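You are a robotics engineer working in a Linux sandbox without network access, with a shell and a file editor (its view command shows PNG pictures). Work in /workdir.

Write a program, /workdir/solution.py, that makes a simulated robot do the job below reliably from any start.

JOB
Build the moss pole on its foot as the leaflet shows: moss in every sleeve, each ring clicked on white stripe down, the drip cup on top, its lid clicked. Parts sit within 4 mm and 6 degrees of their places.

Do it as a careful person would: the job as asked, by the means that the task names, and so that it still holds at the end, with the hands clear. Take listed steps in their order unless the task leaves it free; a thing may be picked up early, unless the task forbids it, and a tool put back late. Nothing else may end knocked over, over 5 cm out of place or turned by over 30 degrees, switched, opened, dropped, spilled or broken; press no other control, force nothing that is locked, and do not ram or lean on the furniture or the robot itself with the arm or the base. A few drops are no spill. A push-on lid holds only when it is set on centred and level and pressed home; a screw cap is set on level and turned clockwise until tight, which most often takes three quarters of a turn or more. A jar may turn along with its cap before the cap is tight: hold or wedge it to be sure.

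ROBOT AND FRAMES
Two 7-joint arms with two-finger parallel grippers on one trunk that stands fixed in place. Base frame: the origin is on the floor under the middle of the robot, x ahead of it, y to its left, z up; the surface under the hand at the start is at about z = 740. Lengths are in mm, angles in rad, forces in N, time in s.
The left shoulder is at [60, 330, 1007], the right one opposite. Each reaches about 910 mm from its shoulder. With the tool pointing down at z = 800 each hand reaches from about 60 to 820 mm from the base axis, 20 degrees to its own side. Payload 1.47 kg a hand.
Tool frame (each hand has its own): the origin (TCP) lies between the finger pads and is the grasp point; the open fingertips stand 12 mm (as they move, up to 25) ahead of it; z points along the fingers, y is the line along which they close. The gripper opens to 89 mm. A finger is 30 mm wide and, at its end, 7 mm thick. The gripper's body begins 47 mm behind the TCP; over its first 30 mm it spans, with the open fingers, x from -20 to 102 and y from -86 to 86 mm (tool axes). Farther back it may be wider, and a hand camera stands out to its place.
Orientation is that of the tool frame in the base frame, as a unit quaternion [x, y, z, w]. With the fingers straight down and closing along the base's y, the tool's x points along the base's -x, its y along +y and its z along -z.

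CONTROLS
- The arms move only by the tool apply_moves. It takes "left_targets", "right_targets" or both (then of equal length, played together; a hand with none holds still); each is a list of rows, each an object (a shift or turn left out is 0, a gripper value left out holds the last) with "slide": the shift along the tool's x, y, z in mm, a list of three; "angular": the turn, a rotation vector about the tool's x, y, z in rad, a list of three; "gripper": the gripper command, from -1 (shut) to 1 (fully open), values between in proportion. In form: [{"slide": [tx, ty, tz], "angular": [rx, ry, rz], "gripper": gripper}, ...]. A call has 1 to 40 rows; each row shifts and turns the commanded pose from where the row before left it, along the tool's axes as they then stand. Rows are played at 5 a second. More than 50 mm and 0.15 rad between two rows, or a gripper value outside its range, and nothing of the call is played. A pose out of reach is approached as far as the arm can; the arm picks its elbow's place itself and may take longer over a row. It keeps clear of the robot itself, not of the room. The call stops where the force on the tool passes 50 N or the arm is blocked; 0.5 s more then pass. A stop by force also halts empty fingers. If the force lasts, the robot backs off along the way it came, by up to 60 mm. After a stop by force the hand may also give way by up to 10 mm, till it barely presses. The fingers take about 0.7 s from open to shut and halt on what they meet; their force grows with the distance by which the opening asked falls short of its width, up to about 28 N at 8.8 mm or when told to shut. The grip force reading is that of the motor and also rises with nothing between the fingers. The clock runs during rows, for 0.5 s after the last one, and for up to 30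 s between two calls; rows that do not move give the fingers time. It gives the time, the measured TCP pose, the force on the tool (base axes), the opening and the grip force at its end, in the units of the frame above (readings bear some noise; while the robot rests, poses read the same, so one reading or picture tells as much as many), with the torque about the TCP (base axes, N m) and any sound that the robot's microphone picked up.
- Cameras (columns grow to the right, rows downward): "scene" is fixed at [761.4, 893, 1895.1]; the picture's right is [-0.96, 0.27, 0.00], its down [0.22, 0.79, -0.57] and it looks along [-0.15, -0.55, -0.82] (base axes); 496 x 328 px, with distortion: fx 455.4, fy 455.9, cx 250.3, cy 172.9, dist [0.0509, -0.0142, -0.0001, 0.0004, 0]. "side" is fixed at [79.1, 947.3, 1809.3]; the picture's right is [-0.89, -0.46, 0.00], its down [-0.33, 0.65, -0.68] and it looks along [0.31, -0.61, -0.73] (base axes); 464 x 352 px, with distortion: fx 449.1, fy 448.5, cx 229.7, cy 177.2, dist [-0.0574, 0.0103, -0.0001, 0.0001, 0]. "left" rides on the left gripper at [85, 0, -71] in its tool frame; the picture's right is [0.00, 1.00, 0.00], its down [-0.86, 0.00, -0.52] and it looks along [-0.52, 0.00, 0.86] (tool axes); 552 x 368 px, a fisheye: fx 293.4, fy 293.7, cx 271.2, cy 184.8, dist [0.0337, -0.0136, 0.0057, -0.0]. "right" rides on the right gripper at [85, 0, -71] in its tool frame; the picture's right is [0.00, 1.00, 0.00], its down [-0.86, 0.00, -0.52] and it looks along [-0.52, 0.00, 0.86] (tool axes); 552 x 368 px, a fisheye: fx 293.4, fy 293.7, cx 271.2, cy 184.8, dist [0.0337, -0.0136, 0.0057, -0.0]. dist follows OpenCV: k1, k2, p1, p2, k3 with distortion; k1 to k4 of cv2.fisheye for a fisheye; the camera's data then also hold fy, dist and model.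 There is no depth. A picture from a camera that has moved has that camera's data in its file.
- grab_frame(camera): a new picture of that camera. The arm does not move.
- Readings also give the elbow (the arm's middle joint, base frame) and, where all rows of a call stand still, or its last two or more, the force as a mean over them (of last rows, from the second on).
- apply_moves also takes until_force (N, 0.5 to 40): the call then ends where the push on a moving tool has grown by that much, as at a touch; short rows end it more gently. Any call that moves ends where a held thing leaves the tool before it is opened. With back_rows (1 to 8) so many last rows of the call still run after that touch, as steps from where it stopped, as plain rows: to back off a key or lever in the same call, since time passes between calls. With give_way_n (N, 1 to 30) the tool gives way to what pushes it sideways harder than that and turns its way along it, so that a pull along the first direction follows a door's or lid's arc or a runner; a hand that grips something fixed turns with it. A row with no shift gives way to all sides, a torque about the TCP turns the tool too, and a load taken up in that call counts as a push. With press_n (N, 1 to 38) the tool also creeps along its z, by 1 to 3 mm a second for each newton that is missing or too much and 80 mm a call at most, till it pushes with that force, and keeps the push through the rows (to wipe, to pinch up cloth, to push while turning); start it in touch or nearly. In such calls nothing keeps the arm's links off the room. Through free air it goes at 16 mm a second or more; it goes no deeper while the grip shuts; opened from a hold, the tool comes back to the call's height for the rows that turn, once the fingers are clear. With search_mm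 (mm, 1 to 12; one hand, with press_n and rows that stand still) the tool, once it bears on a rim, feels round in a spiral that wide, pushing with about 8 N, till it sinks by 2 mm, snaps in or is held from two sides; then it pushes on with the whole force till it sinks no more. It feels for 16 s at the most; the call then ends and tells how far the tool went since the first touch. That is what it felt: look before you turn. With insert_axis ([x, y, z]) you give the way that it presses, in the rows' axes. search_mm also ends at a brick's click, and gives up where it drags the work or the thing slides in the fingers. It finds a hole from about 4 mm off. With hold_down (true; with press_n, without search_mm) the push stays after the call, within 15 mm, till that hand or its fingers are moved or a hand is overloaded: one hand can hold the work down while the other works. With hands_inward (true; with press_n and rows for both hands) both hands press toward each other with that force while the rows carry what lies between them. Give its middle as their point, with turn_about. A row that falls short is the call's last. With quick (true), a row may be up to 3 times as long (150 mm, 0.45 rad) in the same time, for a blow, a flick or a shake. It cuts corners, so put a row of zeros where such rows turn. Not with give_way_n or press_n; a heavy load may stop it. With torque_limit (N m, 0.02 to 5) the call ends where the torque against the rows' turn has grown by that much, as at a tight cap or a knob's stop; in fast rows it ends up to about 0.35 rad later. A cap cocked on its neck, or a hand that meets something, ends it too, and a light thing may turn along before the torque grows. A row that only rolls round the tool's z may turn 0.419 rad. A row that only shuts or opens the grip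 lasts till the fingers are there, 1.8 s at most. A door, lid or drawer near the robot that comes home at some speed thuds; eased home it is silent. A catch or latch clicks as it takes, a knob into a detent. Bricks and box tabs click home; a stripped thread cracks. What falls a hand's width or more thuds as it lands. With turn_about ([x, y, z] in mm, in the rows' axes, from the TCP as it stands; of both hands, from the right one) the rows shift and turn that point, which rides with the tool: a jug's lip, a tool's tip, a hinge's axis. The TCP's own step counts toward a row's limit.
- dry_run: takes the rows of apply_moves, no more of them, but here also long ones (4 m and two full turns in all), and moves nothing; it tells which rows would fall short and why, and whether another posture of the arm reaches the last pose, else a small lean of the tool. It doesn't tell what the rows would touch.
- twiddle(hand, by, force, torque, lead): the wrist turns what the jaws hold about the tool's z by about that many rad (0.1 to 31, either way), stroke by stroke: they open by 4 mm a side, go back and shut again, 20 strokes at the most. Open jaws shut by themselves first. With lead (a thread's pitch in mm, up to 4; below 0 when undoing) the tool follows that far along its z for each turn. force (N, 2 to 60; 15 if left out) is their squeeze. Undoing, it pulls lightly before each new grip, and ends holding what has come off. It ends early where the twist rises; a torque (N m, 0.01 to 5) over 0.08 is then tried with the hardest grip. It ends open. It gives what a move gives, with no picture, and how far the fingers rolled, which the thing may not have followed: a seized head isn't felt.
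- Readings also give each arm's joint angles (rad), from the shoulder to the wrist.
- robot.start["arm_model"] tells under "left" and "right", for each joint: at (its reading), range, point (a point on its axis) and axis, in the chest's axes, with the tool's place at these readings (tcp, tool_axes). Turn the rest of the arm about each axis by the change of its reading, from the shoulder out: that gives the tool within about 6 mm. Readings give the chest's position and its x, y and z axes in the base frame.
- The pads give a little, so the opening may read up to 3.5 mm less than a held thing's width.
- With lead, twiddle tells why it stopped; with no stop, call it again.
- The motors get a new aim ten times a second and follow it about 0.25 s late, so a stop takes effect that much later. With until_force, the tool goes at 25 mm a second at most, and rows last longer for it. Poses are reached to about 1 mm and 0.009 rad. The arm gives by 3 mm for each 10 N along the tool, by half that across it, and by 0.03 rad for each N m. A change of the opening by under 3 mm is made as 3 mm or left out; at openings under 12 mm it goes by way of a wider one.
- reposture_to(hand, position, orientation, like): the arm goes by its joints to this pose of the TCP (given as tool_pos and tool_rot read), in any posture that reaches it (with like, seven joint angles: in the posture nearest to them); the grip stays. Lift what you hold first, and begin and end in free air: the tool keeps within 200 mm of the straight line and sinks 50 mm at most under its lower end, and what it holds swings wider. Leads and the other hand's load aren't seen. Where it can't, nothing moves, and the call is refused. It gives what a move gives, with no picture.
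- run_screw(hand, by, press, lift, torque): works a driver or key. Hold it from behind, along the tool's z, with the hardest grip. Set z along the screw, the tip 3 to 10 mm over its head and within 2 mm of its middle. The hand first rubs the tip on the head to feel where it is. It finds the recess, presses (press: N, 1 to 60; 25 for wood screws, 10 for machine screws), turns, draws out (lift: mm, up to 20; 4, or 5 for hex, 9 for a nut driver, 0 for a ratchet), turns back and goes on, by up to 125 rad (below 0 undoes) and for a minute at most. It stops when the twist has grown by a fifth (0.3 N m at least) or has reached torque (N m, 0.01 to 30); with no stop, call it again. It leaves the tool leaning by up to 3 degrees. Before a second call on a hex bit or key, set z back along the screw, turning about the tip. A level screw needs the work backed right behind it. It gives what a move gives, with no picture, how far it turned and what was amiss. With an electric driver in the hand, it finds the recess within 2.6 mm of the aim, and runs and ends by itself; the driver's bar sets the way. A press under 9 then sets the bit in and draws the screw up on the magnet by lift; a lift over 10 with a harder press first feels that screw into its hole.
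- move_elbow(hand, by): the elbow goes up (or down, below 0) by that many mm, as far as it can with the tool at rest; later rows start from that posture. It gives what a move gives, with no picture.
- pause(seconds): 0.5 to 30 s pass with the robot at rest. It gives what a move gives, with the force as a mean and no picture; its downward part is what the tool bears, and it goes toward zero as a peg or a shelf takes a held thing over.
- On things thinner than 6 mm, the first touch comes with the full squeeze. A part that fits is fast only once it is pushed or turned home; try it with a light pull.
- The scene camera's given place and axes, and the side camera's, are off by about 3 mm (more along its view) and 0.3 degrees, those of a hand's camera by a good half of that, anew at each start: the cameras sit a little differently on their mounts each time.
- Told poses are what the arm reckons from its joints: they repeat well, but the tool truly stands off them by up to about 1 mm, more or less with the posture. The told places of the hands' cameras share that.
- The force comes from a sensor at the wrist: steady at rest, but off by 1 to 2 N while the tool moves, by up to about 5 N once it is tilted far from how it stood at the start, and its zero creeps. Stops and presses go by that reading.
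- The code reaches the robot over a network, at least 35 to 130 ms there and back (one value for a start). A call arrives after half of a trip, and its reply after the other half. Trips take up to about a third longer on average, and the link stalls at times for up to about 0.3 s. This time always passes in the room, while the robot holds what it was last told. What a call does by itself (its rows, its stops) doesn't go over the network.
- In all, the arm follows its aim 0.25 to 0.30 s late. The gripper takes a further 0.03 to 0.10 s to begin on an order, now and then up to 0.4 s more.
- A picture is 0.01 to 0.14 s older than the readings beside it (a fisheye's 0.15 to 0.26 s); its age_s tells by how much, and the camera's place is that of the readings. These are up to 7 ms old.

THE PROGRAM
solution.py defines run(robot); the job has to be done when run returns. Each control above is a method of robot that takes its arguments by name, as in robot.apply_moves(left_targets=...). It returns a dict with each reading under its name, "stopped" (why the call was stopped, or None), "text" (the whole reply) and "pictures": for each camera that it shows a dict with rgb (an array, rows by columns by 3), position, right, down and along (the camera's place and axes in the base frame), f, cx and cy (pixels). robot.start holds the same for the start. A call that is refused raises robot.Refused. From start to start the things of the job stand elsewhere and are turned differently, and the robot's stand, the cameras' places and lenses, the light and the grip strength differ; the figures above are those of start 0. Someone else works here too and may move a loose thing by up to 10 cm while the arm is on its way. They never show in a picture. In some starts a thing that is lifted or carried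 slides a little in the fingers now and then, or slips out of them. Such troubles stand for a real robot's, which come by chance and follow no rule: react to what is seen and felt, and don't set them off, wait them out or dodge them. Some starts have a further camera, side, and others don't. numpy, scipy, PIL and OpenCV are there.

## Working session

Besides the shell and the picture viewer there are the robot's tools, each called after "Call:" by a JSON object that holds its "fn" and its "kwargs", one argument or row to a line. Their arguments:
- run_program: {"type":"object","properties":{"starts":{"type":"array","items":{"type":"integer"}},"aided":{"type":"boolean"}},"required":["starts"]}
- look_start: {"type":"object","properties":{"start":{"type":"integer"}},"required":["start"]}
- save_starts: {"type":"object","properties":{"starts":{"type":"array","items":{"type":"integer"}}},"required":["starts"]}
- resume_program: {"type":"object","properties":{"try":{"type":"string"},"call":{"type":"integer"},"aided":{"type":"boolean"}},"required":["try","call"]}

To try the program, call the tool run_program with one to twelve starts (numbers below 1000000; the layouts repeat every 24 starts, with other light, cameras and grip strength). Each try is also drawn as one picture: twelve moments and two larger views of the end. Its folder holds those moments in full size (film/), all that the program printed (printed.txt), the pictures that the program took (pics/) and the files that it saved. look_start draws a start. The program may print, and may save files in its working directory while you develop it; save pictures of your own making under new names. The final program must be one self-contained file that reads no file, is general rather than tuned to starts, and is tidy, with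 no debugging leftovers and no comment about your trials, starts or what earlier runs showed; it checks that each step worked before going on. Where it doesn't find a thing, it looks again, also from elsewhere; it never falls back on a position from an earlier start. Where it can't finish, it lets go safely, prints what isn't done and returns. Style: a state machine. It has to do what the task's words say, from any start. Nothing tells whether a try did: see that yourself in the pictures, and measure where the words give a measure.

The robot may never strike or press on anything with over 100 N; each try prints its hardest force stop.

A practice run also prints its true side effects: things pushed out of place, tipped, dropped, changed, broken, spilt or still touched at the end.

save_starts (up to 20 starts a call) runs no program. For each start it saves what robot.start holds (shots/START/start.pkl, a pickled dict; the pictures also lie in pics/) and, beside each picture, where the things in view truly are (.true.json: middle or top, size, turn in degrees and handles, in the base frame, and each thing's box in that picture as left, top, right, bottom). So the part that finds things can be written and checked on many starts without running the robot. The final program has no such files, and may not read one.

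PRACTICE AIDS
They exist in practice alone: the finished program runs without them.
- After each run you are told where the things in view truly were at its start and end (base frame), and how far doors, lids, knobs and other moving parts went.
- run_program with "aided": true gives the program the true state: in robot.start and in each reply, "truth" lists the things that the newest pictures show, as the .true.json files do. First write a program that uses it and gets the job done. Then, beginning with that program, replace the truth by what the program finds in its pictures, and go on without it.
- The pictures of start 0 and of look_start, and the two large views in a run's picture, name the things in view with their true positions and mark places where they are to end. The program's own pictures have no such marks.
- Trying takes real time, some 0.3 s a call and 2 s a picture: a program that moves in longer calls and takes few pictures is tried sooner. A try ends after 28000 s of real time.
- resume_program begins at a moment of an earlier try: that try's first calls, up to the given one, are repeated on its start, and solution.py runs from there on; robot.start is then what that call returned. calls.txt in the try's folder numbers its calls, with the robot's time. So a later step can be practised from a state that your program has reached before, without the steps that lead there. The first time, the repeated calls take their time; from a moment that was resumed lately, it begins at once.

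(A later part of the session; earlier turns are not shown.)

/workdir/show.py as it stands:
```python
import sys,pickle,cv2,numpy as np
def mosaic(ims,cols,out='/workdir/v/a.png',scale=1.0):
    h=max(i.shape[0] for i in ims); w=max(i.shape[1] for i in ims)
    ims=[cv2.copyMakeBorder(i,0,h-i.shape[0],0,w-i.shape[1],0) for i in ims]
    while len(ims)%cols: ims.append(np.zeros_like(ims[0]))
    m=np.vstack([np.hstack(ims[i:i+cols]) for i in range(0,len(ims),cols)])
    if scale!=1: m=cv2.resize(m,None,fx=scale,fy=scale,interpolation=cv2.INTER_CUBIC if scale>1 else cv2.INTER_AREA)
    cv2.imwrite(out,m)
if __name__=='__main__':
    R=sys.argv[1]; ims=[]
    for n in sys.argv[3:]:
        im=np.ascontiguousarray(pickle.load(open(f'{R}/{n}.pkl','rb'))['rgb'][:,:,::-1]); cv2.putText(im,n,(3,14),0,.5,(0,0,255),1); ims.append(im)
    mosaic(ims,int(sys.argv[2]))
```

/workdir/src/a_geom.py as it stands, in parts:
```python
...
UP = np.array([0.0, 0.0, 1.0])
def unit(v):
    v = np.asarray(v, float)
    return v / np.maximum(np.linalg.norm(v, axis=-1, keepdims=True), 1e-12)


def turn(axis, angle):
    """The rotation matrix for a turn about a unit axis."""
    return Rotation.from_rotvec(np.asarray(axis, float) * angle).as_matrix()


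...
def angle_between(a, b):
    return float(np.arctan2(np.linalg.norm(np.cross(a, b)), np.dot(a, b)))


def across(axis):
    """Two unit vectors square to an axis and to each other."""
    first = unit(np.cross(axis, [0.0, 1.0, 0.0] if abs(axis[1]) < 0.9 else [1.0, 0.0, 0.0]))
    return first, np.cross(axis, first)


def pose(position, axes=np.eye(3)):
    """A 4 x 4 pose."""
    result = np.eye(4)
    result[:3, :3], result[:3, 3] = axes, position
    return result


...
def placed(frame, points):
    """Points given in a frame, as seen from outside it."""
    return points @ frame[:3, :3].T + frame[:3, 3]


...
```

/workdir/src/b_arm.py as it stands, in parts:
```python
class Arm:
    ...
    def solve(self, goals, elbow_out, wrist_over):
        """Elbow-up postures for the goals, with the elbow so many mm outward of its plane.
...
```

View /workdir/v/a.png

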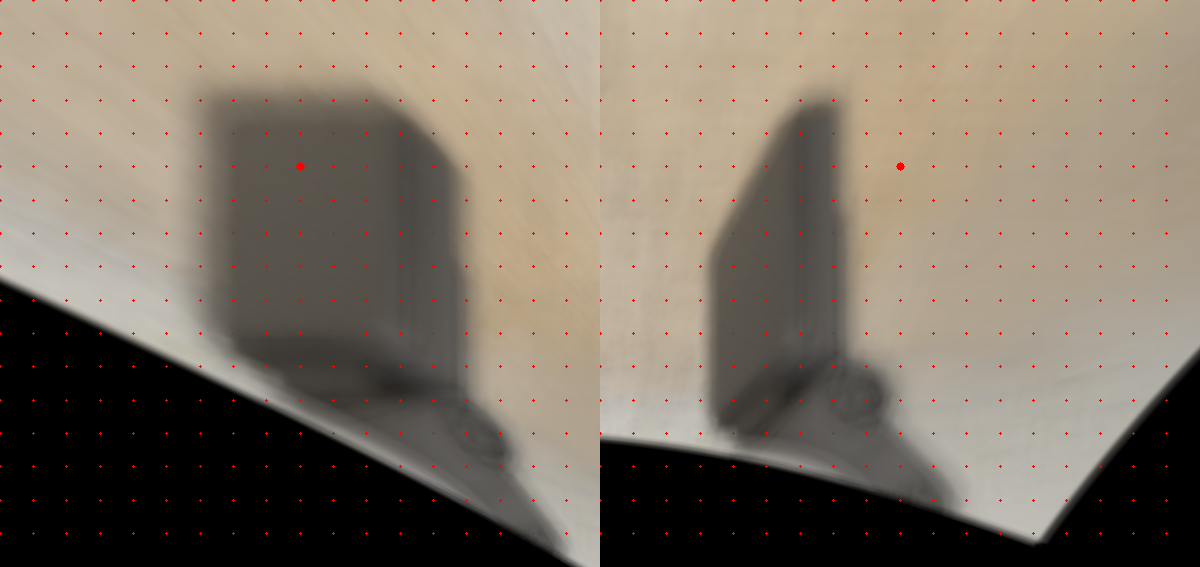

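```bash
cd /workdir; cat > src/00_head.py <<'E'
"""Builds the moss pole on its foot: three times sleeve, moss and ring, then the cup and its lid.

The hand cameras find the parts by their colours and outlines. A model of the arms chooses a hand,
a grasp and a way that keep clear of everything else. A state machine takes each part through
fetching, aiming, seating and checking, and goes back a step wherever a check fails.
Lengths are in mm, angles in rad, forces in N.
"""

from dataclasses import dataclass, field, replace

import cv2
import numpy as np
from scipy.spatial.transform import Rotation

HANDS = ("left", "right")
TABLE_Z = 740.0
BOARD_Z = 749.0
BOARD_SIZE = (320.0, 840.0)
FULL_OPENING = 89.0
LEVER = 250.0  # mm of error that count as much as one rad


E
cat > src/a2_parts.py <<'E'
# --------------------------------------------------------------------------------------------
# The kit
# --------------------------------------------------------------------------------------------

@dataclass(frozen=True)
class Kind:
    """A round part of the kit. Heights count from its bottom."""

    name: str
    pieces: tuple  # convex solids of revolution, each a list of (radius, height)
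    width: float = 0.0  # across the place where it is held
    finger_floor: float = 0.0  # the fingers stay above this when it goes onto the pole
    sink: float = 0.0  # how far its bottom goes below the rim that takes it
    clicks: bool = False

    @property
    def radius(self):
        return max(r for piece in self.pieces for r, _ in piece)

    @property
    def height(self):
        return max(z for piece in self.pieces for _, z in piece)


FOOT = Kind("foot", (((62, 0), (62, 9)), ((28, 9), (28, 28))))
SLEEVE = Kind("sleeve", (((24, 0), (24, 85)),), width=48, finger_floor=55, sink=16)
MOSS = Kind("moss", (((18.5, 0), (20, 2), (20, 77), (18.5, 79)),), width=40, finger_floor=63, sink=82)
RING = Kind("ring", (((28, 0), (28, 29)),), width=56, finger_floor=4, sink=10, clicks=True)
CUP = Kind("cup", (((23.5, 0), (24, 18)), ((24, 18), (27, 22), (27, 50))),
           width=54, finger_floor=23, sink=16)
LID = Kind("lid", (((23, 0), (23, 7)), ((28, 7), (28, 10), (9, 14)), ((9, 14), (9, 27))),
           width=18, finger_floor=15, sink=7, clicks=True)
STEPS = (SLEEVE, MOSS, RING) * 3 + (CUP, LID)
STRIPE_TOP = 8.0  # a ring is white up to here


@dataclass(eq=False)
class Part:
    """A part and its pose: the middle of its bottom and the direction to its top."""

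    kind: Kind
    base: np.ndarray
    axis: np.ndarray = field(default_factory=UP.copy)
    sunk: float = 0.0  # so much of it is hidden in the part below

    @property
    def frame(self):
        return pose(self.base, np.column_stack([*across(self.axis), self.axis]))

    @property
    def middle(self):
        return self.at(self.kind.height / 2)

    @property
    def top(self):
        return self.at(self.kind.height)

    @property
    def lean(self):
        return angle_between(self.axis, UP)

    @property
    def lowest(self):
        """The height of its lowest point."""
        return min(self.at(z)[2] - r * np.sin(self.lean) for piece in self.kind.pieces for r, z in piece)

    def at(self, height):
        return self.base + height * self.axis

    def centred(self, middle, axis):
        """The same part with its middle and axis elsewhere."""
        return replace(self, base=middle - axis * self.kind.height / 2, axis=axis)

    def moved(self, frame):
        return replace(self, base=placed(frame, self.base), axis=frame[:3, :3] @ self.axis)

    def resting(self, level):
        """The same part, raised or lowered until it touches that level."""
        return replace(self, base=self.base + (level - self.lowest) * UP)

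    def hulls(self, pieces=None):
        """For each convex piece, points whose hull it is."""
        angles = np.linspace(0, 2 * np.pi, 24, endpoint=False)
        circle, frame = np.column_stack([np.cos(angles), np.sin(angles), 0 * angles]), self.frame
        return [placed(frame, np.vstack([r * circle + z * UP for r, z in piece]))
                for piece in pieces or self.kind.pieces]

    def coloured_pieces(self, eye):
        """The pieces that show the part's own colour to this eye."""
        floor = self.sunk
        if self.kind is RING and (eye - self.base) @ self.axis > 0:
            floor = STRIPE_TOP
        return [[(r, max(z, floor)) for r, z in piece]
                for piece in self.kind.pieces if piece[-1][1] > floor]

    def distance(self, points):
        """How far points are from the part, which counts as solid."""
        along = (points - self.base) @ self.axis
        off = np.sqrt(np.maximum(np.sum((points - self.base) ** 2, -1) - along ** 2, 0))
        nearest = np.inf
        for piece in self.kind.pieces:
            side = off - max(r for r, _ in piece)
            end = np.maximum(piece[0][1] - along, along - piece[-1][1])
            outside = np.hypot(np.maximum(side, 0), np.maximum(end, 0))
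            nearest = np.minimum(nearest, outside + np.minimum(np.maximum(side, end), 0))
        return nearest


def fingertip(opening):
    """How far the fingertips stand ahead of the TCP; they swing forward as they close."""
    return np.sqrt(55.0 ** 2 - (opening / 2 - 9.0) ** 2) - 30.5


@dataclass
class Board:
    """The kit board: its middle and the directions across it (away from the robot) and along it."""

    middle: np.ndarray
    axes: np.ndarray

    def outside(self, points):
        """How far points are beyond its edge, seen from above; negative over the board."""
        return np.max(np.abs((points[..., :2] - self.middle) @ self.axes) - np.array(BOARD_SIZE) / 2, -1)

    def level(self, points):
        """The height of whatever is under the points, board or table."""
        return np.where(self.outside(points) < 0, BOARD_Z, TABLE_Z)


E
cat > src/c_vision.py <<'E'
# --------------------------------------------------------------------------------------------
# Seeing
# --------------------------------------------------------------------------------------------

def ramp(value, zero, one):
    return np.clip((value - zero) / (one - zero), 0.0, 1.0)


def box(xs, ys, zs):
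    return np.array([(x, y, z) for x in xs for y in ys for z in zs], float)


def gripper_hulls(opening):
    """Convex pieces of the gripper that its own camera sees, in the tool frame."""
    tip, hulls = fingertip(opening), [box((-22, 22), (-55, -20, 20, 55), (-42, -50))]
    for side in (-1, 1):
        pad = opening / 2 + np.array([0.0, 7.0, 13.0, 30.0])
        hulls.append(box((-15, 15), side * pad[:2], tip - np.array([0, 20, 42])))
        hulls.append(box((-10, 10), side * pad[1:3], tip - np.array([8, 42])))
        hulls.append(np.vstack([box((-15, 15), side * (pad[0] + [2, 19]), [tip - 40]),
                                box((-15, 15), side * (pad[0] + [-12, 36]), [tip - 62])]))
    return hulls


class View:
    """One picture of a hand camera, with its geometry and the colours of the kit marked."""

    def __init__(self, picture, tool, opening, mount_error):
        self.tool, self.opening = tool, opening
        self.eye = np.array(picture["position"]) + tool[:3, :3] @ mount_error
        self.axes = np.column_stack([picture["right"], picture["down"], picture["along"]])
        self.focal = np.array([picture["f"], picture.get("fy", picture["f"])])
        self.centre = np.array([picture["cx"], picture["cy"]])
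        self.bend = np.append(picture["dist"][3::-1], 1.0)
        self.rgb = np.asarray(picture["rgb"], np.float32)[..., :3] / 255
        self.shape = self.rgb.shape[:2]
        light = cv2.GaussianBlur(((self.rgb + 0.055) / 1.055) ** 2.4, (0, 0), 0.7)
        red, green, blue = cv2.split(np.log(light + 0.002))
        self.tones = np.dstack([red - green, blue - green, green])
        self.blocked = self.mask([placed(tool, hull) for hull in gripper_hulls(opening)], grow=3)
        self.hints, self.marks, self.wood, self.pale = {}, {}, None, None

    def project(self, points):
        local = (points - self.eye) @ self.axes
        off = np.maximum(np.hypot(local[..., 0], local[..., 1]), 1e-9)
        angle = np.minimum(np.arctan2(off, local[..., 2]), 1.5)
        radius = angle * np.polyval(self.bend, angle ** 2)
        return self.centre + self.focal * local[..., :2] * (radius / off)[..., None]

    def rays(self, pixels):
        flat = (pixels - self.centre) / self.focal
        radius = np.maximum(np.linalg.norm(flat, axis=-1, keepdims=True), 1e-9)
        angles = np.linspace(0, 1.5, 151)
        angle = np.interp(radius, angles * np.polyval(self.bend, angles ** 2), angles)
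        return np.concatenate([flat / radius * np.sin(angle), np.cos(angle)], -1) @ self.axes.T

    @staticmethod
    def sample(image, pixels, beyond=0.0):
        """Values of an image at a two-dimensional array of pixels."""
        return cv2.remap(np.asarray(image, np.float32), pixels.astype(np.float32), None,
                         cv2.INTER_LINEAR, borderValue=(beyond,) * 4)

    def polygon(self, hull):
        return cv2.convexHull(self.project(hull).astype(np.float32))

    def mask(self, hulls, grow=0):
        image = np.zeros(self.shape, np.uint8)
        for hull in hulls:
            if np.max(unit(hull - self.eye) @ self.axes[:, 2]) > 0.4:
                cv2.fillConvexPoly(image, np.round(self.polygon(hull) * 16).astype(np.int32), 1, shift=4)
        return cv2.dilate(image, np.ones((2 * grow + 1,) * 2, np.uint8)) > 0

    def block_balls(self, centres, radii):
        """Marks what is hidden behind these balls."""
        angles = np.linspace(0, 2 * np.pi, 12, endpoint=False)[:, None]
        hulls = []
        for centre, radius in zip(centres, radii):
            first, second = across(unit(centre - self.eye))
            hulls.append(centre + radius * (np.cos(angles) * first + np.sin(angles) * second))
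        self.blocked |= self.mask(hulls)

    def board_tone(self, board):
        """The colour of the board in this picture, or None where too little of it is seen."""
        columns, rows = np.meshgrid(np.arange(0, self.shape[1], 4), np.arange(0, self.shape[0], 4))
        rays = self.rays(np.dstack([columns, rows]))
        ground = self.eye + rays * (BOARD_Z - self.eye[2]) / np.minimum(rays[..., 2:], -0.05)
        if board is None:
            inside = (np.abs(ground[..., 0] - 450) < 200) & (np.abs(ground[..., 1]) < 380)
        else:
            inside = board.outside(ground) < -8
        tones = self.tones[rows, columns][inside & ~self.blocked[rows, columns]]
        if len(tones) < 200:
            return None
        return np.median(tones[tones[:, 2] >= np.percentile(tones[:, 2], 60)], axis=0)

    def classify(self, board_tone):
        """Sorts the pixels by how their colour differs from the board's.

        A hint falls off at a part's outline; a mark says that a pixel shows that part.
        """
        red, blue, light = cv2.split(self.tones - board_tone.astype(np.float32))
        warm, green = 0.54 * red - 0.84 * blue, -0.84 * red - 0.54 * blue
        lit, plain = ramp(light, -4.4, -3.6), ramp(green, 0.35, 0.2)
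        self.hints = {
            FOOT: ramp(warm, 0.0, -0.3) * plain * ramp(light, -3.2, -2.4),
            SLEEVE: ramp(light, -1.2, -2.8) * (1 - ramp(green, 0.3, 0.6) * lit),
            MOSS: ramp(green, 0.04, 0.3) * ramp(red, -0.4, -0.2) * ramp(blue, -0.1, -0.3) * lit,
            RING: ramp(red, -0.2, -0.65) * ramp(green, 0.25, 0.6),
            CUP: ramp(warm, 0.25, -0.3) * plain * ramp(light, -2.6, -1.6),
            LID: ramp(blue, 0.35, 0.75) * ramp(red, -0.35, -0.75),
        }
        self.marks = {kind: hint > 0.5 for kind, hint in self.hints.items()}
        self.marks[FOOT] &= light < -0.45
        self.marks[CUP] = self.hints[CUP] > 0.6
        self.wood = (np.abs(green) < 0.14) & (warm > -0.08) & (light > -2.0)
        self.pale = (np.abs(green) < 0.14) & (np.abs(warm - 0.05) < 0.17) & (light > -0.7)

    def hidden(self, part, others):
        """Where the robot or a nearer part covers the picture."""
        reach = np.linalg.norm(part.middle - self.eye)
        nearer = [other for other in others if np.linalg.norm(other.middle - self.eye) < reach]
        return self.blocked | self.mask([hull for other in nearer for hull in other.hulls()], grow=2)

    def evidence(self, kind, scale_at):
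        """An image that is 1 on this kind's colour, -1 on wood and about 0 where nothing is known."""
        size = int(10 * self.focal[0] / np.linalg.norm(scale_at - self.eye)) | 1
        mark = (self.marks[kind] & ~self.blocked).astype(np.uint8)
        mark = cv2.morphologyEx(mark, cv2.MORPH_CLOSE, cv2.getStructuringElement(cv2.MORPH_ELLIPSE, (size, size)))
        image = np.where(mark > 0, 1.0, np.where(self.wood, -1.0, -0.3)).astype(np.float32)
        image[self.blocked] = 0
        return image

    def find_edges(self, hint, pixels, normals, reach):
        """Looks along the normals for where a hint ends. Returns the offsets and the contrasts."""
        offsets = np.arange(-reach - 4.0, reach + 4.1, 0.5)
        line = pixels[:, None] + offsets[:, None] * normals[:, None]
        beside = normals[:, None, ::-1] * [1, -1]
        hints = sum(self.sample(hint, line + k * beside) for k in (-1.5, 0, 1.5)) / 3
        colours = sum(self.sample(self.rgb, line + k * beside) for k in (-1.5, 0, 1.5)) / 3

        def fall(values):
            smooth = cv2.blur(values, (4, 1))
            return smooth[:, 4:-12] - smooth[:, 13:-3]

        contrast, rows = fall(hints), np.arange(len(pixels))
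        best = np.argmax(contrast * (1 - 0.4 * (offsets[8:-8] / reach) ** 2), axis=1)
        change = np.einsum("nsc,nc->ns", colours, unit(fall(colours)[rows, best]))
        slope = change[:, :-2] - change[:, 2:]
        near = best[:, None] + 7 + np.arange(-4, 5)
        peak = near[rows, np.argmax(slope[rows[:, None], near], axis=1)]
        before, at, after = (slope[rows, peak + k] for k in (-1, 0, 1))
        fine = np.clip(0.5 * (after - before) / np.maximum(2 * at - before - after, 1e-6), -1, 1)
        return offsets[peak + 1] + 0.5 * fine, contrast[rows, best]

    def image_normals(self, points, tangents, outwards):
        pixels = self.project(points)
        normals = unit((self.project(points + 0.1 * tangents) - pixels)[:, ::-1] * [1, -1])
        facing = np.sum((self.project(points + 0.1 * outwards) - pixels) * normals, axis=1)
        return pixels, normals * np.sign(facing)[:, None]

    def outline(self, part, hidden):
        """The visible outline of a part: points in space, their pixels and the outward normals."""
        frame, pieces = part.frame, part.coloured_pieces(self.eye)
        eye = (self.eye - part.base) @ frame[:3, :3]
        polygons = [self.mask([hull]) for hull in part.hulls(pieces)] if len(pieces) > 1 else []
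        found = []
        for index, piece in enumerate(pieces):
            points, tangents = rim_of(np.array(piece, float), eye)
            outwards = np.cross(tangents, points - eye)
            inward = np.sum(outwards * (points - np.mean(piece, 0)[1] * UP), axis=1) < 0
            outwards = unit(np.where(inward[:, None], -outwards, outwards)) @ frame[:3, :3].T
            points = placed(frame, points)
            pixels, normals = self.image_normals(points, tangents @ frame[:3, :3].T, outwards)
            covered = np.any([hidden] + polygons[:index] + polygons[index + 1:], axis=0)
            free = self.sample(covered, (pixels + 2 * normals)[None], beyond=1.0)[0] < 0.1
            found.append((points[free], pixels[free], normals[free]))
        return [np.vstack(column) for column in zip(*found)]

    def mount_error(self):
        """How far the camera is off its told place, judged by the edges of the open fingers."""
        half, tip = self.opening / 2, fingertip(self.opening)
        edges = []
        for side in (-1, 1):
            edges += [(box([-15], [side * half], tip - np.arange(6, 30, 2)), (0, 0, 1), (-1, 0, 0)),
                      (box(np.arange(-10, 11, 2), [side * half], [tip]), (1, 0, 0), (0, 0, 1)),
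                      (box([15], [side * (half + 6.6)], tip - np.arange(5, 14)), (0, 0, 1), (0, side, 0))]
        points = placed(self.tool, np.vstack([edge[0] for edge in edges]))
        tangents, outwards = (np.vstack([np.tile(edge[k], (len(edge[0]), 1)) for edge in edges])
                              @ self.tool[:3, :3].T for k in (1, 2))
        dark, shift = ramp(self.tones[..., 2], -1.8, -3.6), np.zeros(3)
        for reach in (10, 6, 3, 3):
            pixels, normals = self.image_normals(points + shift, tangents, outwards)
            offsets, contrast = self.find_edges(dark, pixels, normals, reach)
            slopes = np.column_stack([np.sum((self.project(points + shift + step) - pixels) * normals, 1)
                                      for step in np.eye(3)])
            shift += robust_step(slopes, offsets, contrast > 0.25, reach / 4, np.eye(3) / 2.0, -shift / 2.0)
        return -shift @ self.tool[:3, :3]


def rim_of(profile, eye):
    """Points and tangents where a convex solid of revolution turns away from the eye."""
    azimuth, off = np.arctan2(eye[1], eye[0]), max(np.hypot(eye[0], eye[1]), 1e-6)
    slants = unit(np.diff(profile, axis=0))
    normals = np.vstack([[0, -1], slants[:, ::-1] * [1, -1], [0, 1]])
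    anchors = np.vstack([profile[0], profile])
    points, tangents = [], []
    for index, (radius, height) in enumerate(profile):
        angles = np.linspace(0, 2 * np.pi, int(2 * radius) + 4, endpoint=False)
        facing = [normals[k, 0] * (off * np.cos(angles) - anchors[k, 0])
                  + normals[k, 1] * (eye[2] - anchors[k, 1]) > 0 for k in (index, index + 1)]
        angles = angles[facing[0] != facing[1]] + azimuth
        points.append(np.column_stack([radius * np.cos(angles), radius * np.sin(angles), height + 0 * angles]))
        tangents.append(np.column_stack([-np.sin(angles), np.cos(angles), 0 * angles]))
    for low, high, normal in zip(profile[:-1], profile[1:], normals[1:]):
        cosine = (low[0] - normal[1] * (eye[2] - low[1]) / normal[0]) / off
        if abs(cosine) < 1:
            count = int(np.linalg.norm(high - low) / 3) + 1
            shares = (np.arange(count)[:, None] + 0.5) / count
            for angle in azimuth + np.arccos(cosine) * np.array([-1, 1]):
                first, last = (np.array([r * np.cos(angle), r * np.sin(angle), z]) for r, z in (low, high))
                points.append(first + shares * (last - first))
                tangents.append(np.tile(unit(last - first), (count, 1)))
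    return np.vstack(points), np.vstack(tangents)


def robust_step(slopes, offsets, usable, scale, prior_slopes, prior_offsets):
    """A least-squares step towards the edges that were found, paying little heed to strays."""
    step = np.zeros(slopes.shape[1])
    for _ in range(5):
        weights = usable / (1 + ((offsets - slopes @ step) / scale) ** 2) ** 2 / (2 * scale) ** 2
        step = np.linalg.solve(slopes.T @ (weights[:, None] * slopes) + prior_slopes.T @ prior_slopes,
                               slopes.T @ (weights * offsets) + prior_slopes.T @ prior_offsets)
    return step


def least_contrast(kind):
    return 0.07 if kind is CUP else 0.25


def fit(part, views, others=(), slack=(20, 20, 3, 0.3), reaches=(10, 6, 4, 3, 3)):
    """Moves a part until its outline lies on the edges in the views.

    The slack tells how far off it may be: in x, y and z, and in the direction of its axis.
    Returns the part and the share of its visible outline that has an edge.
    """
    hidden = [view.hidden(part, others) for view in views]
    start, stiffness = part, 1 / np.array(slack)[[0, 1, 2, 3, 3]]
    for reach in reaches:
        sideways = np.array(across(part.axis))
        rows = []
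        for view, covered in zip(views, hidden):
            points, pixels, normals = view.outline(part, covered)
            if len(points) < 8:
                continue
            offsets, contrast = view.find_edges(view.hints[part.kind], pixels, normals, reach)
            moves = list(np.eye(3)) + [np.cross(np.cross(part.axis, side), points - part.middle)
                                       for side in sideways]
            slopes = [np.sum((view.project(points + 0.01 * move) - pixels) * normals, 1) / 0.01
                      for move in moves]
            rows.append(np.column_stack(slopes + [offsets, contrast > least_contrast(part.kind)]))
        if not rows:
            return start, 0.0
        rows = np.vstack(rows)
        back = np.concatenate([start.middle - part.middle, sideways @ start.axis])
        step = robust_step(rows[:, :5], rows[:, 5], rows[:, 6], reach / 3, np.diag(stiffness), stiffness * back)
        part = part.centred(part.middle + step[:3], unit(part.axis + step[3:] @ sideways))
    matched = rows[:, 6] * (np.abs(rows[:, 5] - rows[:, :5] @ step) < 1.5)
    return part, float(matched.sum() / max(len(rows), 25))


E
cat > build.sh <<'E'
cd /workdir; cat src/00_head.py src/a_geom.py <(echo; echo) src/a2_parts.py $(ls src/[c-d]_*.py) src/b_arm.py $(ls src/[e-z]_*.py 2>/dev/null) > lib.py
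E
bash build.sh; cat > tv.py <<'E'
from lib import *
import pickle,json,glob,time
from show import mosaic
KN={'sleeve':SLEEVE,'core':MOSS,'ring':RING,'cup':CUP,'lid':LID,'foot':FOOT}
def toolof(d,h): return pose(d[h+'_tool_pos'],Rotation.from_quat(d[h+'_tool_rot']).as_matrix())
def mkview(p,d,h,err=np.zeros(3)): return View(p,toolof(d,h),d[h+'_grip_width'],err)
def tboard(T):
    b=[t for t in T if 'board' in t['name']][0]; a=np.radians(b['yaw']+90)
    return Board(np.array(b['centre'][:2]),turn(UP,a)[:2,:2])
def tparts(T):
    out=[]
    for t in T:
        k=KN.get(t['name'].split()[-1])
        if k:
            c=np.array(t['centre']); 
            if t['tilt']==0: c[2]=t['foot_top_z'][0]+k.height/2
            p=Part(k,c-UP*k.height/2); p.tilt=t['tilt']; out.append(p)
    return out
def starttruth(s):
    T={}
    for f in glob.glob(f'shots/{s}/pics/*.true.json'):
        for t in json.load(open(f))['things']: T[(t['name'],tuple(t['centre']))]=t
    return list(T.values())
def draw(view,parts,sc=2,edges=True,others=()):
    im=cv2.resize((view.rgb[:,:,::-1]*255).astype(np.uint8),None,fx=sc,fy=sc,interpolation=cv2.INTER_CUBIC)
    for p in parts:
        pts,px,n=view.outline(p,view.hidden(p,others))
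        if len(px)==0: continue
        o,c=view.find_edges(view.hints[p.kind],px,n,3)
        for a,b,oo,cc in zip(px,n,o,c):
            good=cc>least_contrast(p.kind) and abs(oo)<1.5
            cv2.circle(im,tuple(np.round(((a+.5)*sc-.5)*16).astype(int)),16,(0,255,255) if good else (0,0,255),-1,cv2.LINE_AA,4)
    return im
def marks(view):
    im=(view.rgb[:,:,::-1]*110).astype(np.uint8).copy()
    im[view.wood]=(90,130,160); im[view.pale]=(170,210,230)
    for k,c in {CUP:(255,0,255),FOOT:(150,150,150),SLEEVE:(0,0,200),MOSS:(0,200,200),RING:(0,200,0),LID:(255,0,0)}.items(): im[view.marks[k]]=c
    im[view.blocked]//=3
    return im
E
python - <<'E'
from tv import *
E=[];res={}
ims=[]
for s in range(24):
    d=pickle.load(open(f'shots/{s}/start.pkl','rb')); T=starttruth(s); B=tboard(T); P=tparts(T)
    for h in HANDS:
        v=mkview(d['pictures'][h],d,h); e=v.mount_error(); E.append(e)
        v=mkview(d['pictures'][h],d,h,e); v.classify(v.board_tone(B))
        for p in P:
            if p.tilt: continue
            f,q=fit(p,[v],[o for o in P if o is not p],slack=(20,20,50,0.001))
            if len(v.outline(p,v.hidden(p,P))[0])>45:
                ray=unit(p.middle-v.eye); dd=f.middle-p.middle; dist=np.linalg.norm(p.middle-v.eye)
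                res.setdefault(p.kind.name,[]).append((q,dd@ray/dist*100,np.linalg.norm(dd-ray*(dd@ray))))
        if s in(5,8,20) : ims+= [marks(v)]
print(np.mean(E,0),np.std(E,0),np.abs(E).max(0))
for k,v in res.items(): print(k,len(v),'quality/depth%/lateral',np.percentile(v,[5,50,95],axis=0).T.round(2).tolist())
mosaic(ims,3)
E
```

```text
[-1.09965588  0.33842185  0.61093637] [1.27863655 0.93404217 1.52548029] [3.60117977 2.07140874 3.71186628]
foot 48 quality/depth%/lateral [[0.9, 1.0, 1.0], [0.69, 1.18, 3.3], [0.44, 1.66, 3.71]]
sleeve 106 quality/depth%/lateral [[0.97, 1.0, 1.0], [1.82, 2.92, 4.07], [0.4, 1.58, 4.8]]
moss 100 quality/depth%/lateral [[0.84, 0.96, 1.0], [0.27, 2.58, 4.77], [0.46, 1.83, 4.69]]
ring 69 quality/depth%/lateral [[0.78, 0.95, 1.0], [2.08, 3.32, 8.69], [0.67, 1.91, 4.63]]
lid 34 quality/depth%/lateral [[0.98, 1.0, 1.0], [0.86, 1.55, 3.02], [0.21, 1.4, 3.69]]
cup 32 quality/depth%/lateral [[0.71, 0.92, 1.0], [-1.36, -0.06, 0.67], [0.63, 1.5, 3.38]]
```

View /workdir/v/a.png

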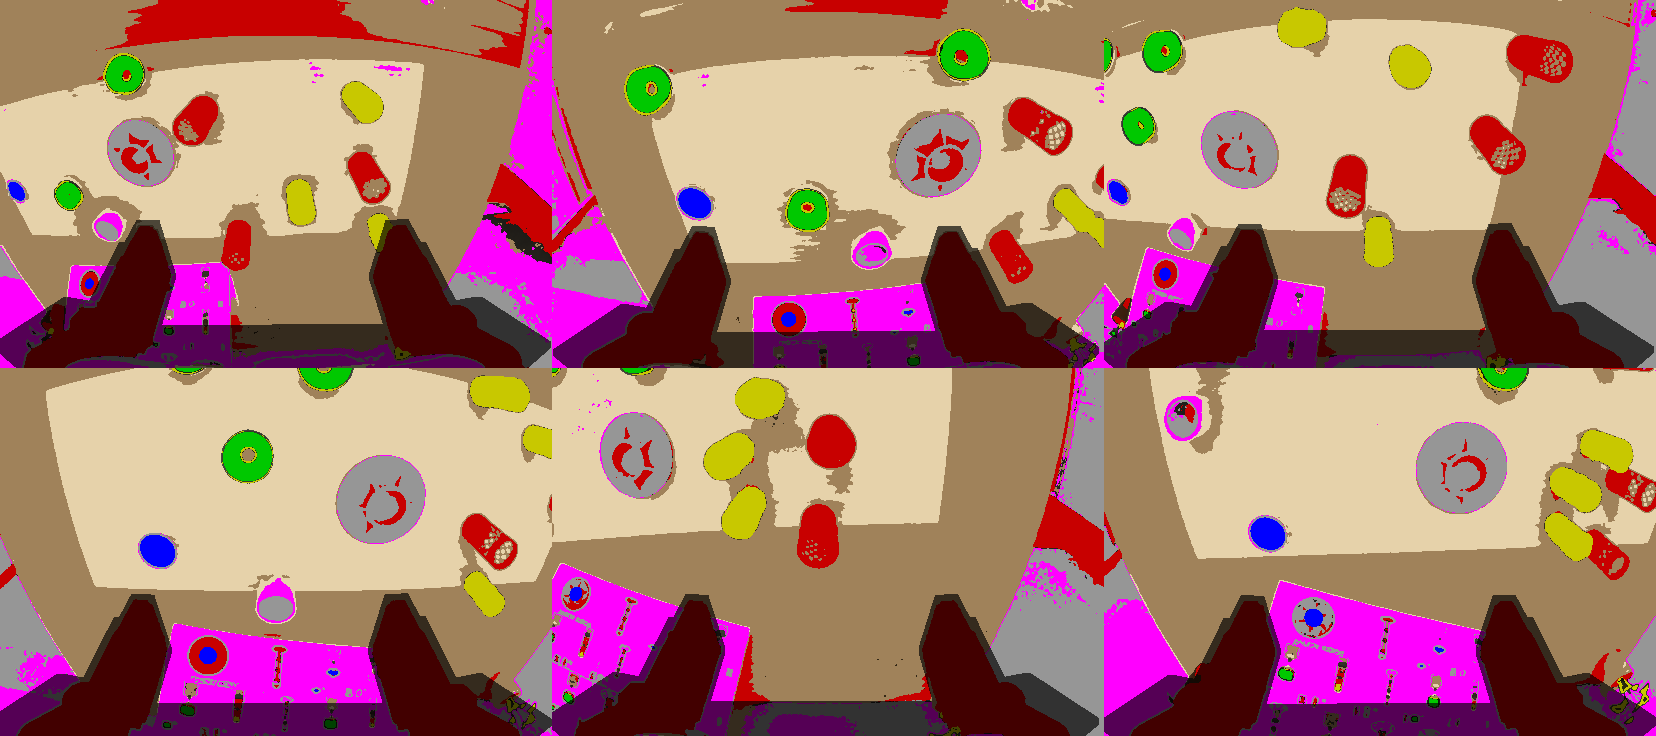

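```bash
cd /workdir && ls && cat build.sh && cat src/00_head.py src/a_geom.py src/a2_parts.py
```

```text
base.py
build.sh
colstat.py
exp.py
hdr.py
lay.py
lib.py
lib0.py
pics
rect.py
runs
shots
show.py
solution.py
src
start0
t_ik.py
tv.py
v
cd /workdir; cat src/00_head.py src/a_geom.py <(echo; echo) src/a2_parts.py $(ls src/[c-d]_*.py) src/b_arm.py $(ls src/[e-z]_*.py 2>/dev/null) > lib.py
"""Builds the moss pole on its foot: three times sleeve, moss and ring, then the cup and its lid.

The hand cameras find the parts by their colours and outlines. A model of the arms chooses a hand,
a grasp and a way that keep clear of everything else. A state machine takes each part through
fetching, aiming, seating and checking, and goes back a step wherever a check fails.
Lengths are in mm, angles in rad, forces in N.
"""

from dataclasses import dataclass, field, replace

import cv2
import numpy as np
from scipy.spatial.transform import Rotation

HANDS = ("left", "right")
TABLE_Z = 740.0
BOARD_Z = 749.0
BOARD_SIZE = (320.0, 840.0)
FULL_OPENING = 89.0
LEVER = 250.0  # mm of error that count as much as one rad


# --------------------------------------------------------------------------------------------
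# Geometry
# --------------------------------------------------------------------------------------------

UP = np.array([0.0, 0.0, 1.0])


def unit(v):
    v = np.asarray(v, float)
    return v / np.maximum(np.linalg.norm(v, axis=-1, keepdims=True), 1e-12)


def turn(axis, angle):
    """The rotation matrix for a turn about a unit axis."""
    return Rotation.from_rotvec(np.asarray(axis, float) * angle).as_matrix()


def turn_onto(a, b):
    """The smallest rotation that takes the direction a to the direction b."""
    normal = np.cross(a, b)
    if np.linalg.norm(normal) < 1e-9:
        normal = across(a)[0]
    return turn(unit(normal), angle_between(a, b))


def angle_between(a, b):
    return float(np.arctan2(np.linalg.norm(np.cross(a, b)), np.dot(a, b)))


def across(axis):
    """Two unit vectors square to an axis and to each other."""
    first = unit(np.cross(axis, [0.0, 1.0, 0.0] if abs(axis[1]) < 0.9 else [1.0, 0.0, 0.0]))
    return first, np.cross(axis, first)


def pose(position, axes=np.eye(3)):
    """A 4 x 4 pose."""
    result = np.eye(4)
    result[:3, :3], result[:3, 3] = axes, position
    return result


def shifted(tool, shift):
    return pose(tool[:3, 3] + shift, tool[:3, :3])


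def placed(frame, points):
    """Points given in a frame, as seen from outside it."""
    return points @ frame[:3, :3].T + frame[:3, 3]


def pointing_down(yaw=0.0, pitch=0.0):
    """Tool axes with the fingers down; the camera looks along the yaw, farther with more pitch."""
    return turn(UP, yaw) @ turn([0, -1, 0], pitch) @ np.diag([-1.0, 1.0, -1.0])
# --------------------------------------------------------------------------------------------
# The kit
# --------------------------------------------------------------------------------------------

@dataclass(frozen=True)
class Kind:
    """A round part of the kit. Heights count from its bottom."""

    name: str
    pieces: tuple  # convex solids of revolution, each a list of (radius, height)
    width: float = 0.0  # across the place where it is held
    finger_floor: float = 0.0  # the fingers stay above this when it goes onto the pole
    sink: float = 0.0  # how far its bottom goes below the rim that takes it
    clicks: bool = False

    @property
    def radius(self):
        return max(r for piece in self.pieces for r, _ in piece)

    @property
    def height(self):
        return max(z for piece in self.pieces for _, z in piece)


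FOOT = Kind("foot", (((62, 0), (62, 9)), ((28, 9), (28, 28))))
SLEEVE = Kind("sleeve", (((24, 0), (24, 85)),), width=48, finger_floor=55, sink=16)
MOSS = Kind("moss", (((18.5, 0), (20, 2), (20, 77), (18.5, 79)),), width=40, finger_floor=63, sink=82)
RING = Kind("ring", (((28, 0), (28, 29)),), width=56, finger_floor=4, sink=10, clicks=True)
CUP = Kind("cup", (((23.5, 0), (24, 18)), ((24, 18), (27, 22), (27, 50))),
           width=54, finger_floor=23, sink=16)
LID = Kind("lid", (((23, 0), (23, 7)), ((28, 7), (28, 10), (9, 14)), ((9, 14), (9, 27))),
           width=18, finger_floor=15, sink=7, clicks=True)
STEPS = (SLEEVE, MOSS, RING) * 3 + (CUP, LID)
STRIPE_TOP = 8.0  # a ring is white up to here


@dataclass(eq=False)
class Part:
    """A part and its pose: the middle of its bottom and the direction to its top."""

    kind: Kind
    base: np.ndarray
    axis: np.ndarray = field(default_factory=UP.copy)
    sunk: float = 0.0  # so much of it is hidden in the part below

    @property
    def frame(self):
        return pose(self.base, np.column_stack([*across(self.axis), self.axis]))

    @property
    def middle(self):
        return self.at(self.kind.height / 2)

    @property
    def top(self):
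        return self.at(self.kind.height)

    @property
    def lean(self):
        return angle_between(self.axis, UP)

    @property
    def lowest(self):
        """The height of its lowest point."""
        return min(self.at(z)[2] - r * np.sin(self.lean) for piece in self.kind.pieces for r, z in piece)

    def at(self, height):
        return self.base + height * self.axis

    def centred(self, middle, axis):
        """The same part with its middle and axis elsewhere."""
        return replace(self, base=middle - axis * self.kind.height / 2, axis=axis)

    def moved(self, frame):
        return replace(self, base=placed(frame, self.base), axis=frame[:3, :3] @ self.axis)

    def resting(self, level):
        """The same part, raised or lowered until it touches that level."""
        return replace(self, base=self.base + (level - self.lowest) * UP)

    def hulls(self, pieces=None):
        """For each convex piece, points whose hull it is."""
        angles = np.linspace(0, 2 * np.pi, 24, endpoint=False)
        circle, frame = np.column_stack([np.cos(angles), np.sin(angles), 0 * angles]), self.frame
        return [placed(frame, np.vstack([r * circle + z * UP for r, z in piece]))
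                for piece in pieces or self.kind.pieces]

    def coloured_pieces(self, eye):
        """The pieces that show the part's own colour to this eye."""
        floor = self.sunk
        if self.kind is RING and (eye - self.base) @ self.axis > 0:
            floor = STRIPE_TOP
        return [[(r, max(z, floor)) for r, z in piece]
                for piece in self.kind.pieces if piece[-1][1] > floor]

    def distance(self, points):
        """How far points are from the part, which counts as solid."""
        along = (points - self.base) @ self.axis
        off = np.sqrt(np.maximum(np.sum((points - self.base) ** 2, -1) - along ** 2, 0))
        nearest = np.inf
        for piece in self.kind.pieces:
            side = off - max(r for r, _ in piece)
            end = np.maximum(piece[0][1] - along, along - piece[-1][1])
            outside = np.hypot(np.maximum(side, 0), np.maximum(end, 0))
            nearest = np.minimum(nearest, outside + np.minimum(np.maximum(side, end), 0))
        return nearest


def fingertip(opening):
    """How far the fingertips stand ahead of the TCP; they swing forward as they close."""
    return np.sqrt(55.0 ** 2 - (opening / 2 - 9.0) ** 2) - 30.5


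@dataclass
class Board:
    """The kit board: its middle and the directions across it (away from the robot) and along it."""

    middle: np.ndarray
    axes: np.ndarray

    def outside(self, points):
        """How far points are beyond its edge, seen from above; negative over the board."""
        return np.max(np.abs((points[..., :2] - self.middle) @ self.axes) - np.array(BOARD_SIZE) / 2, -1)

    def level(self, points):
        """The height of whatever is under the points, board or table."""
        return np.where(self.outside(points) < 0, BOARD_Z, TABLE_Z)
```

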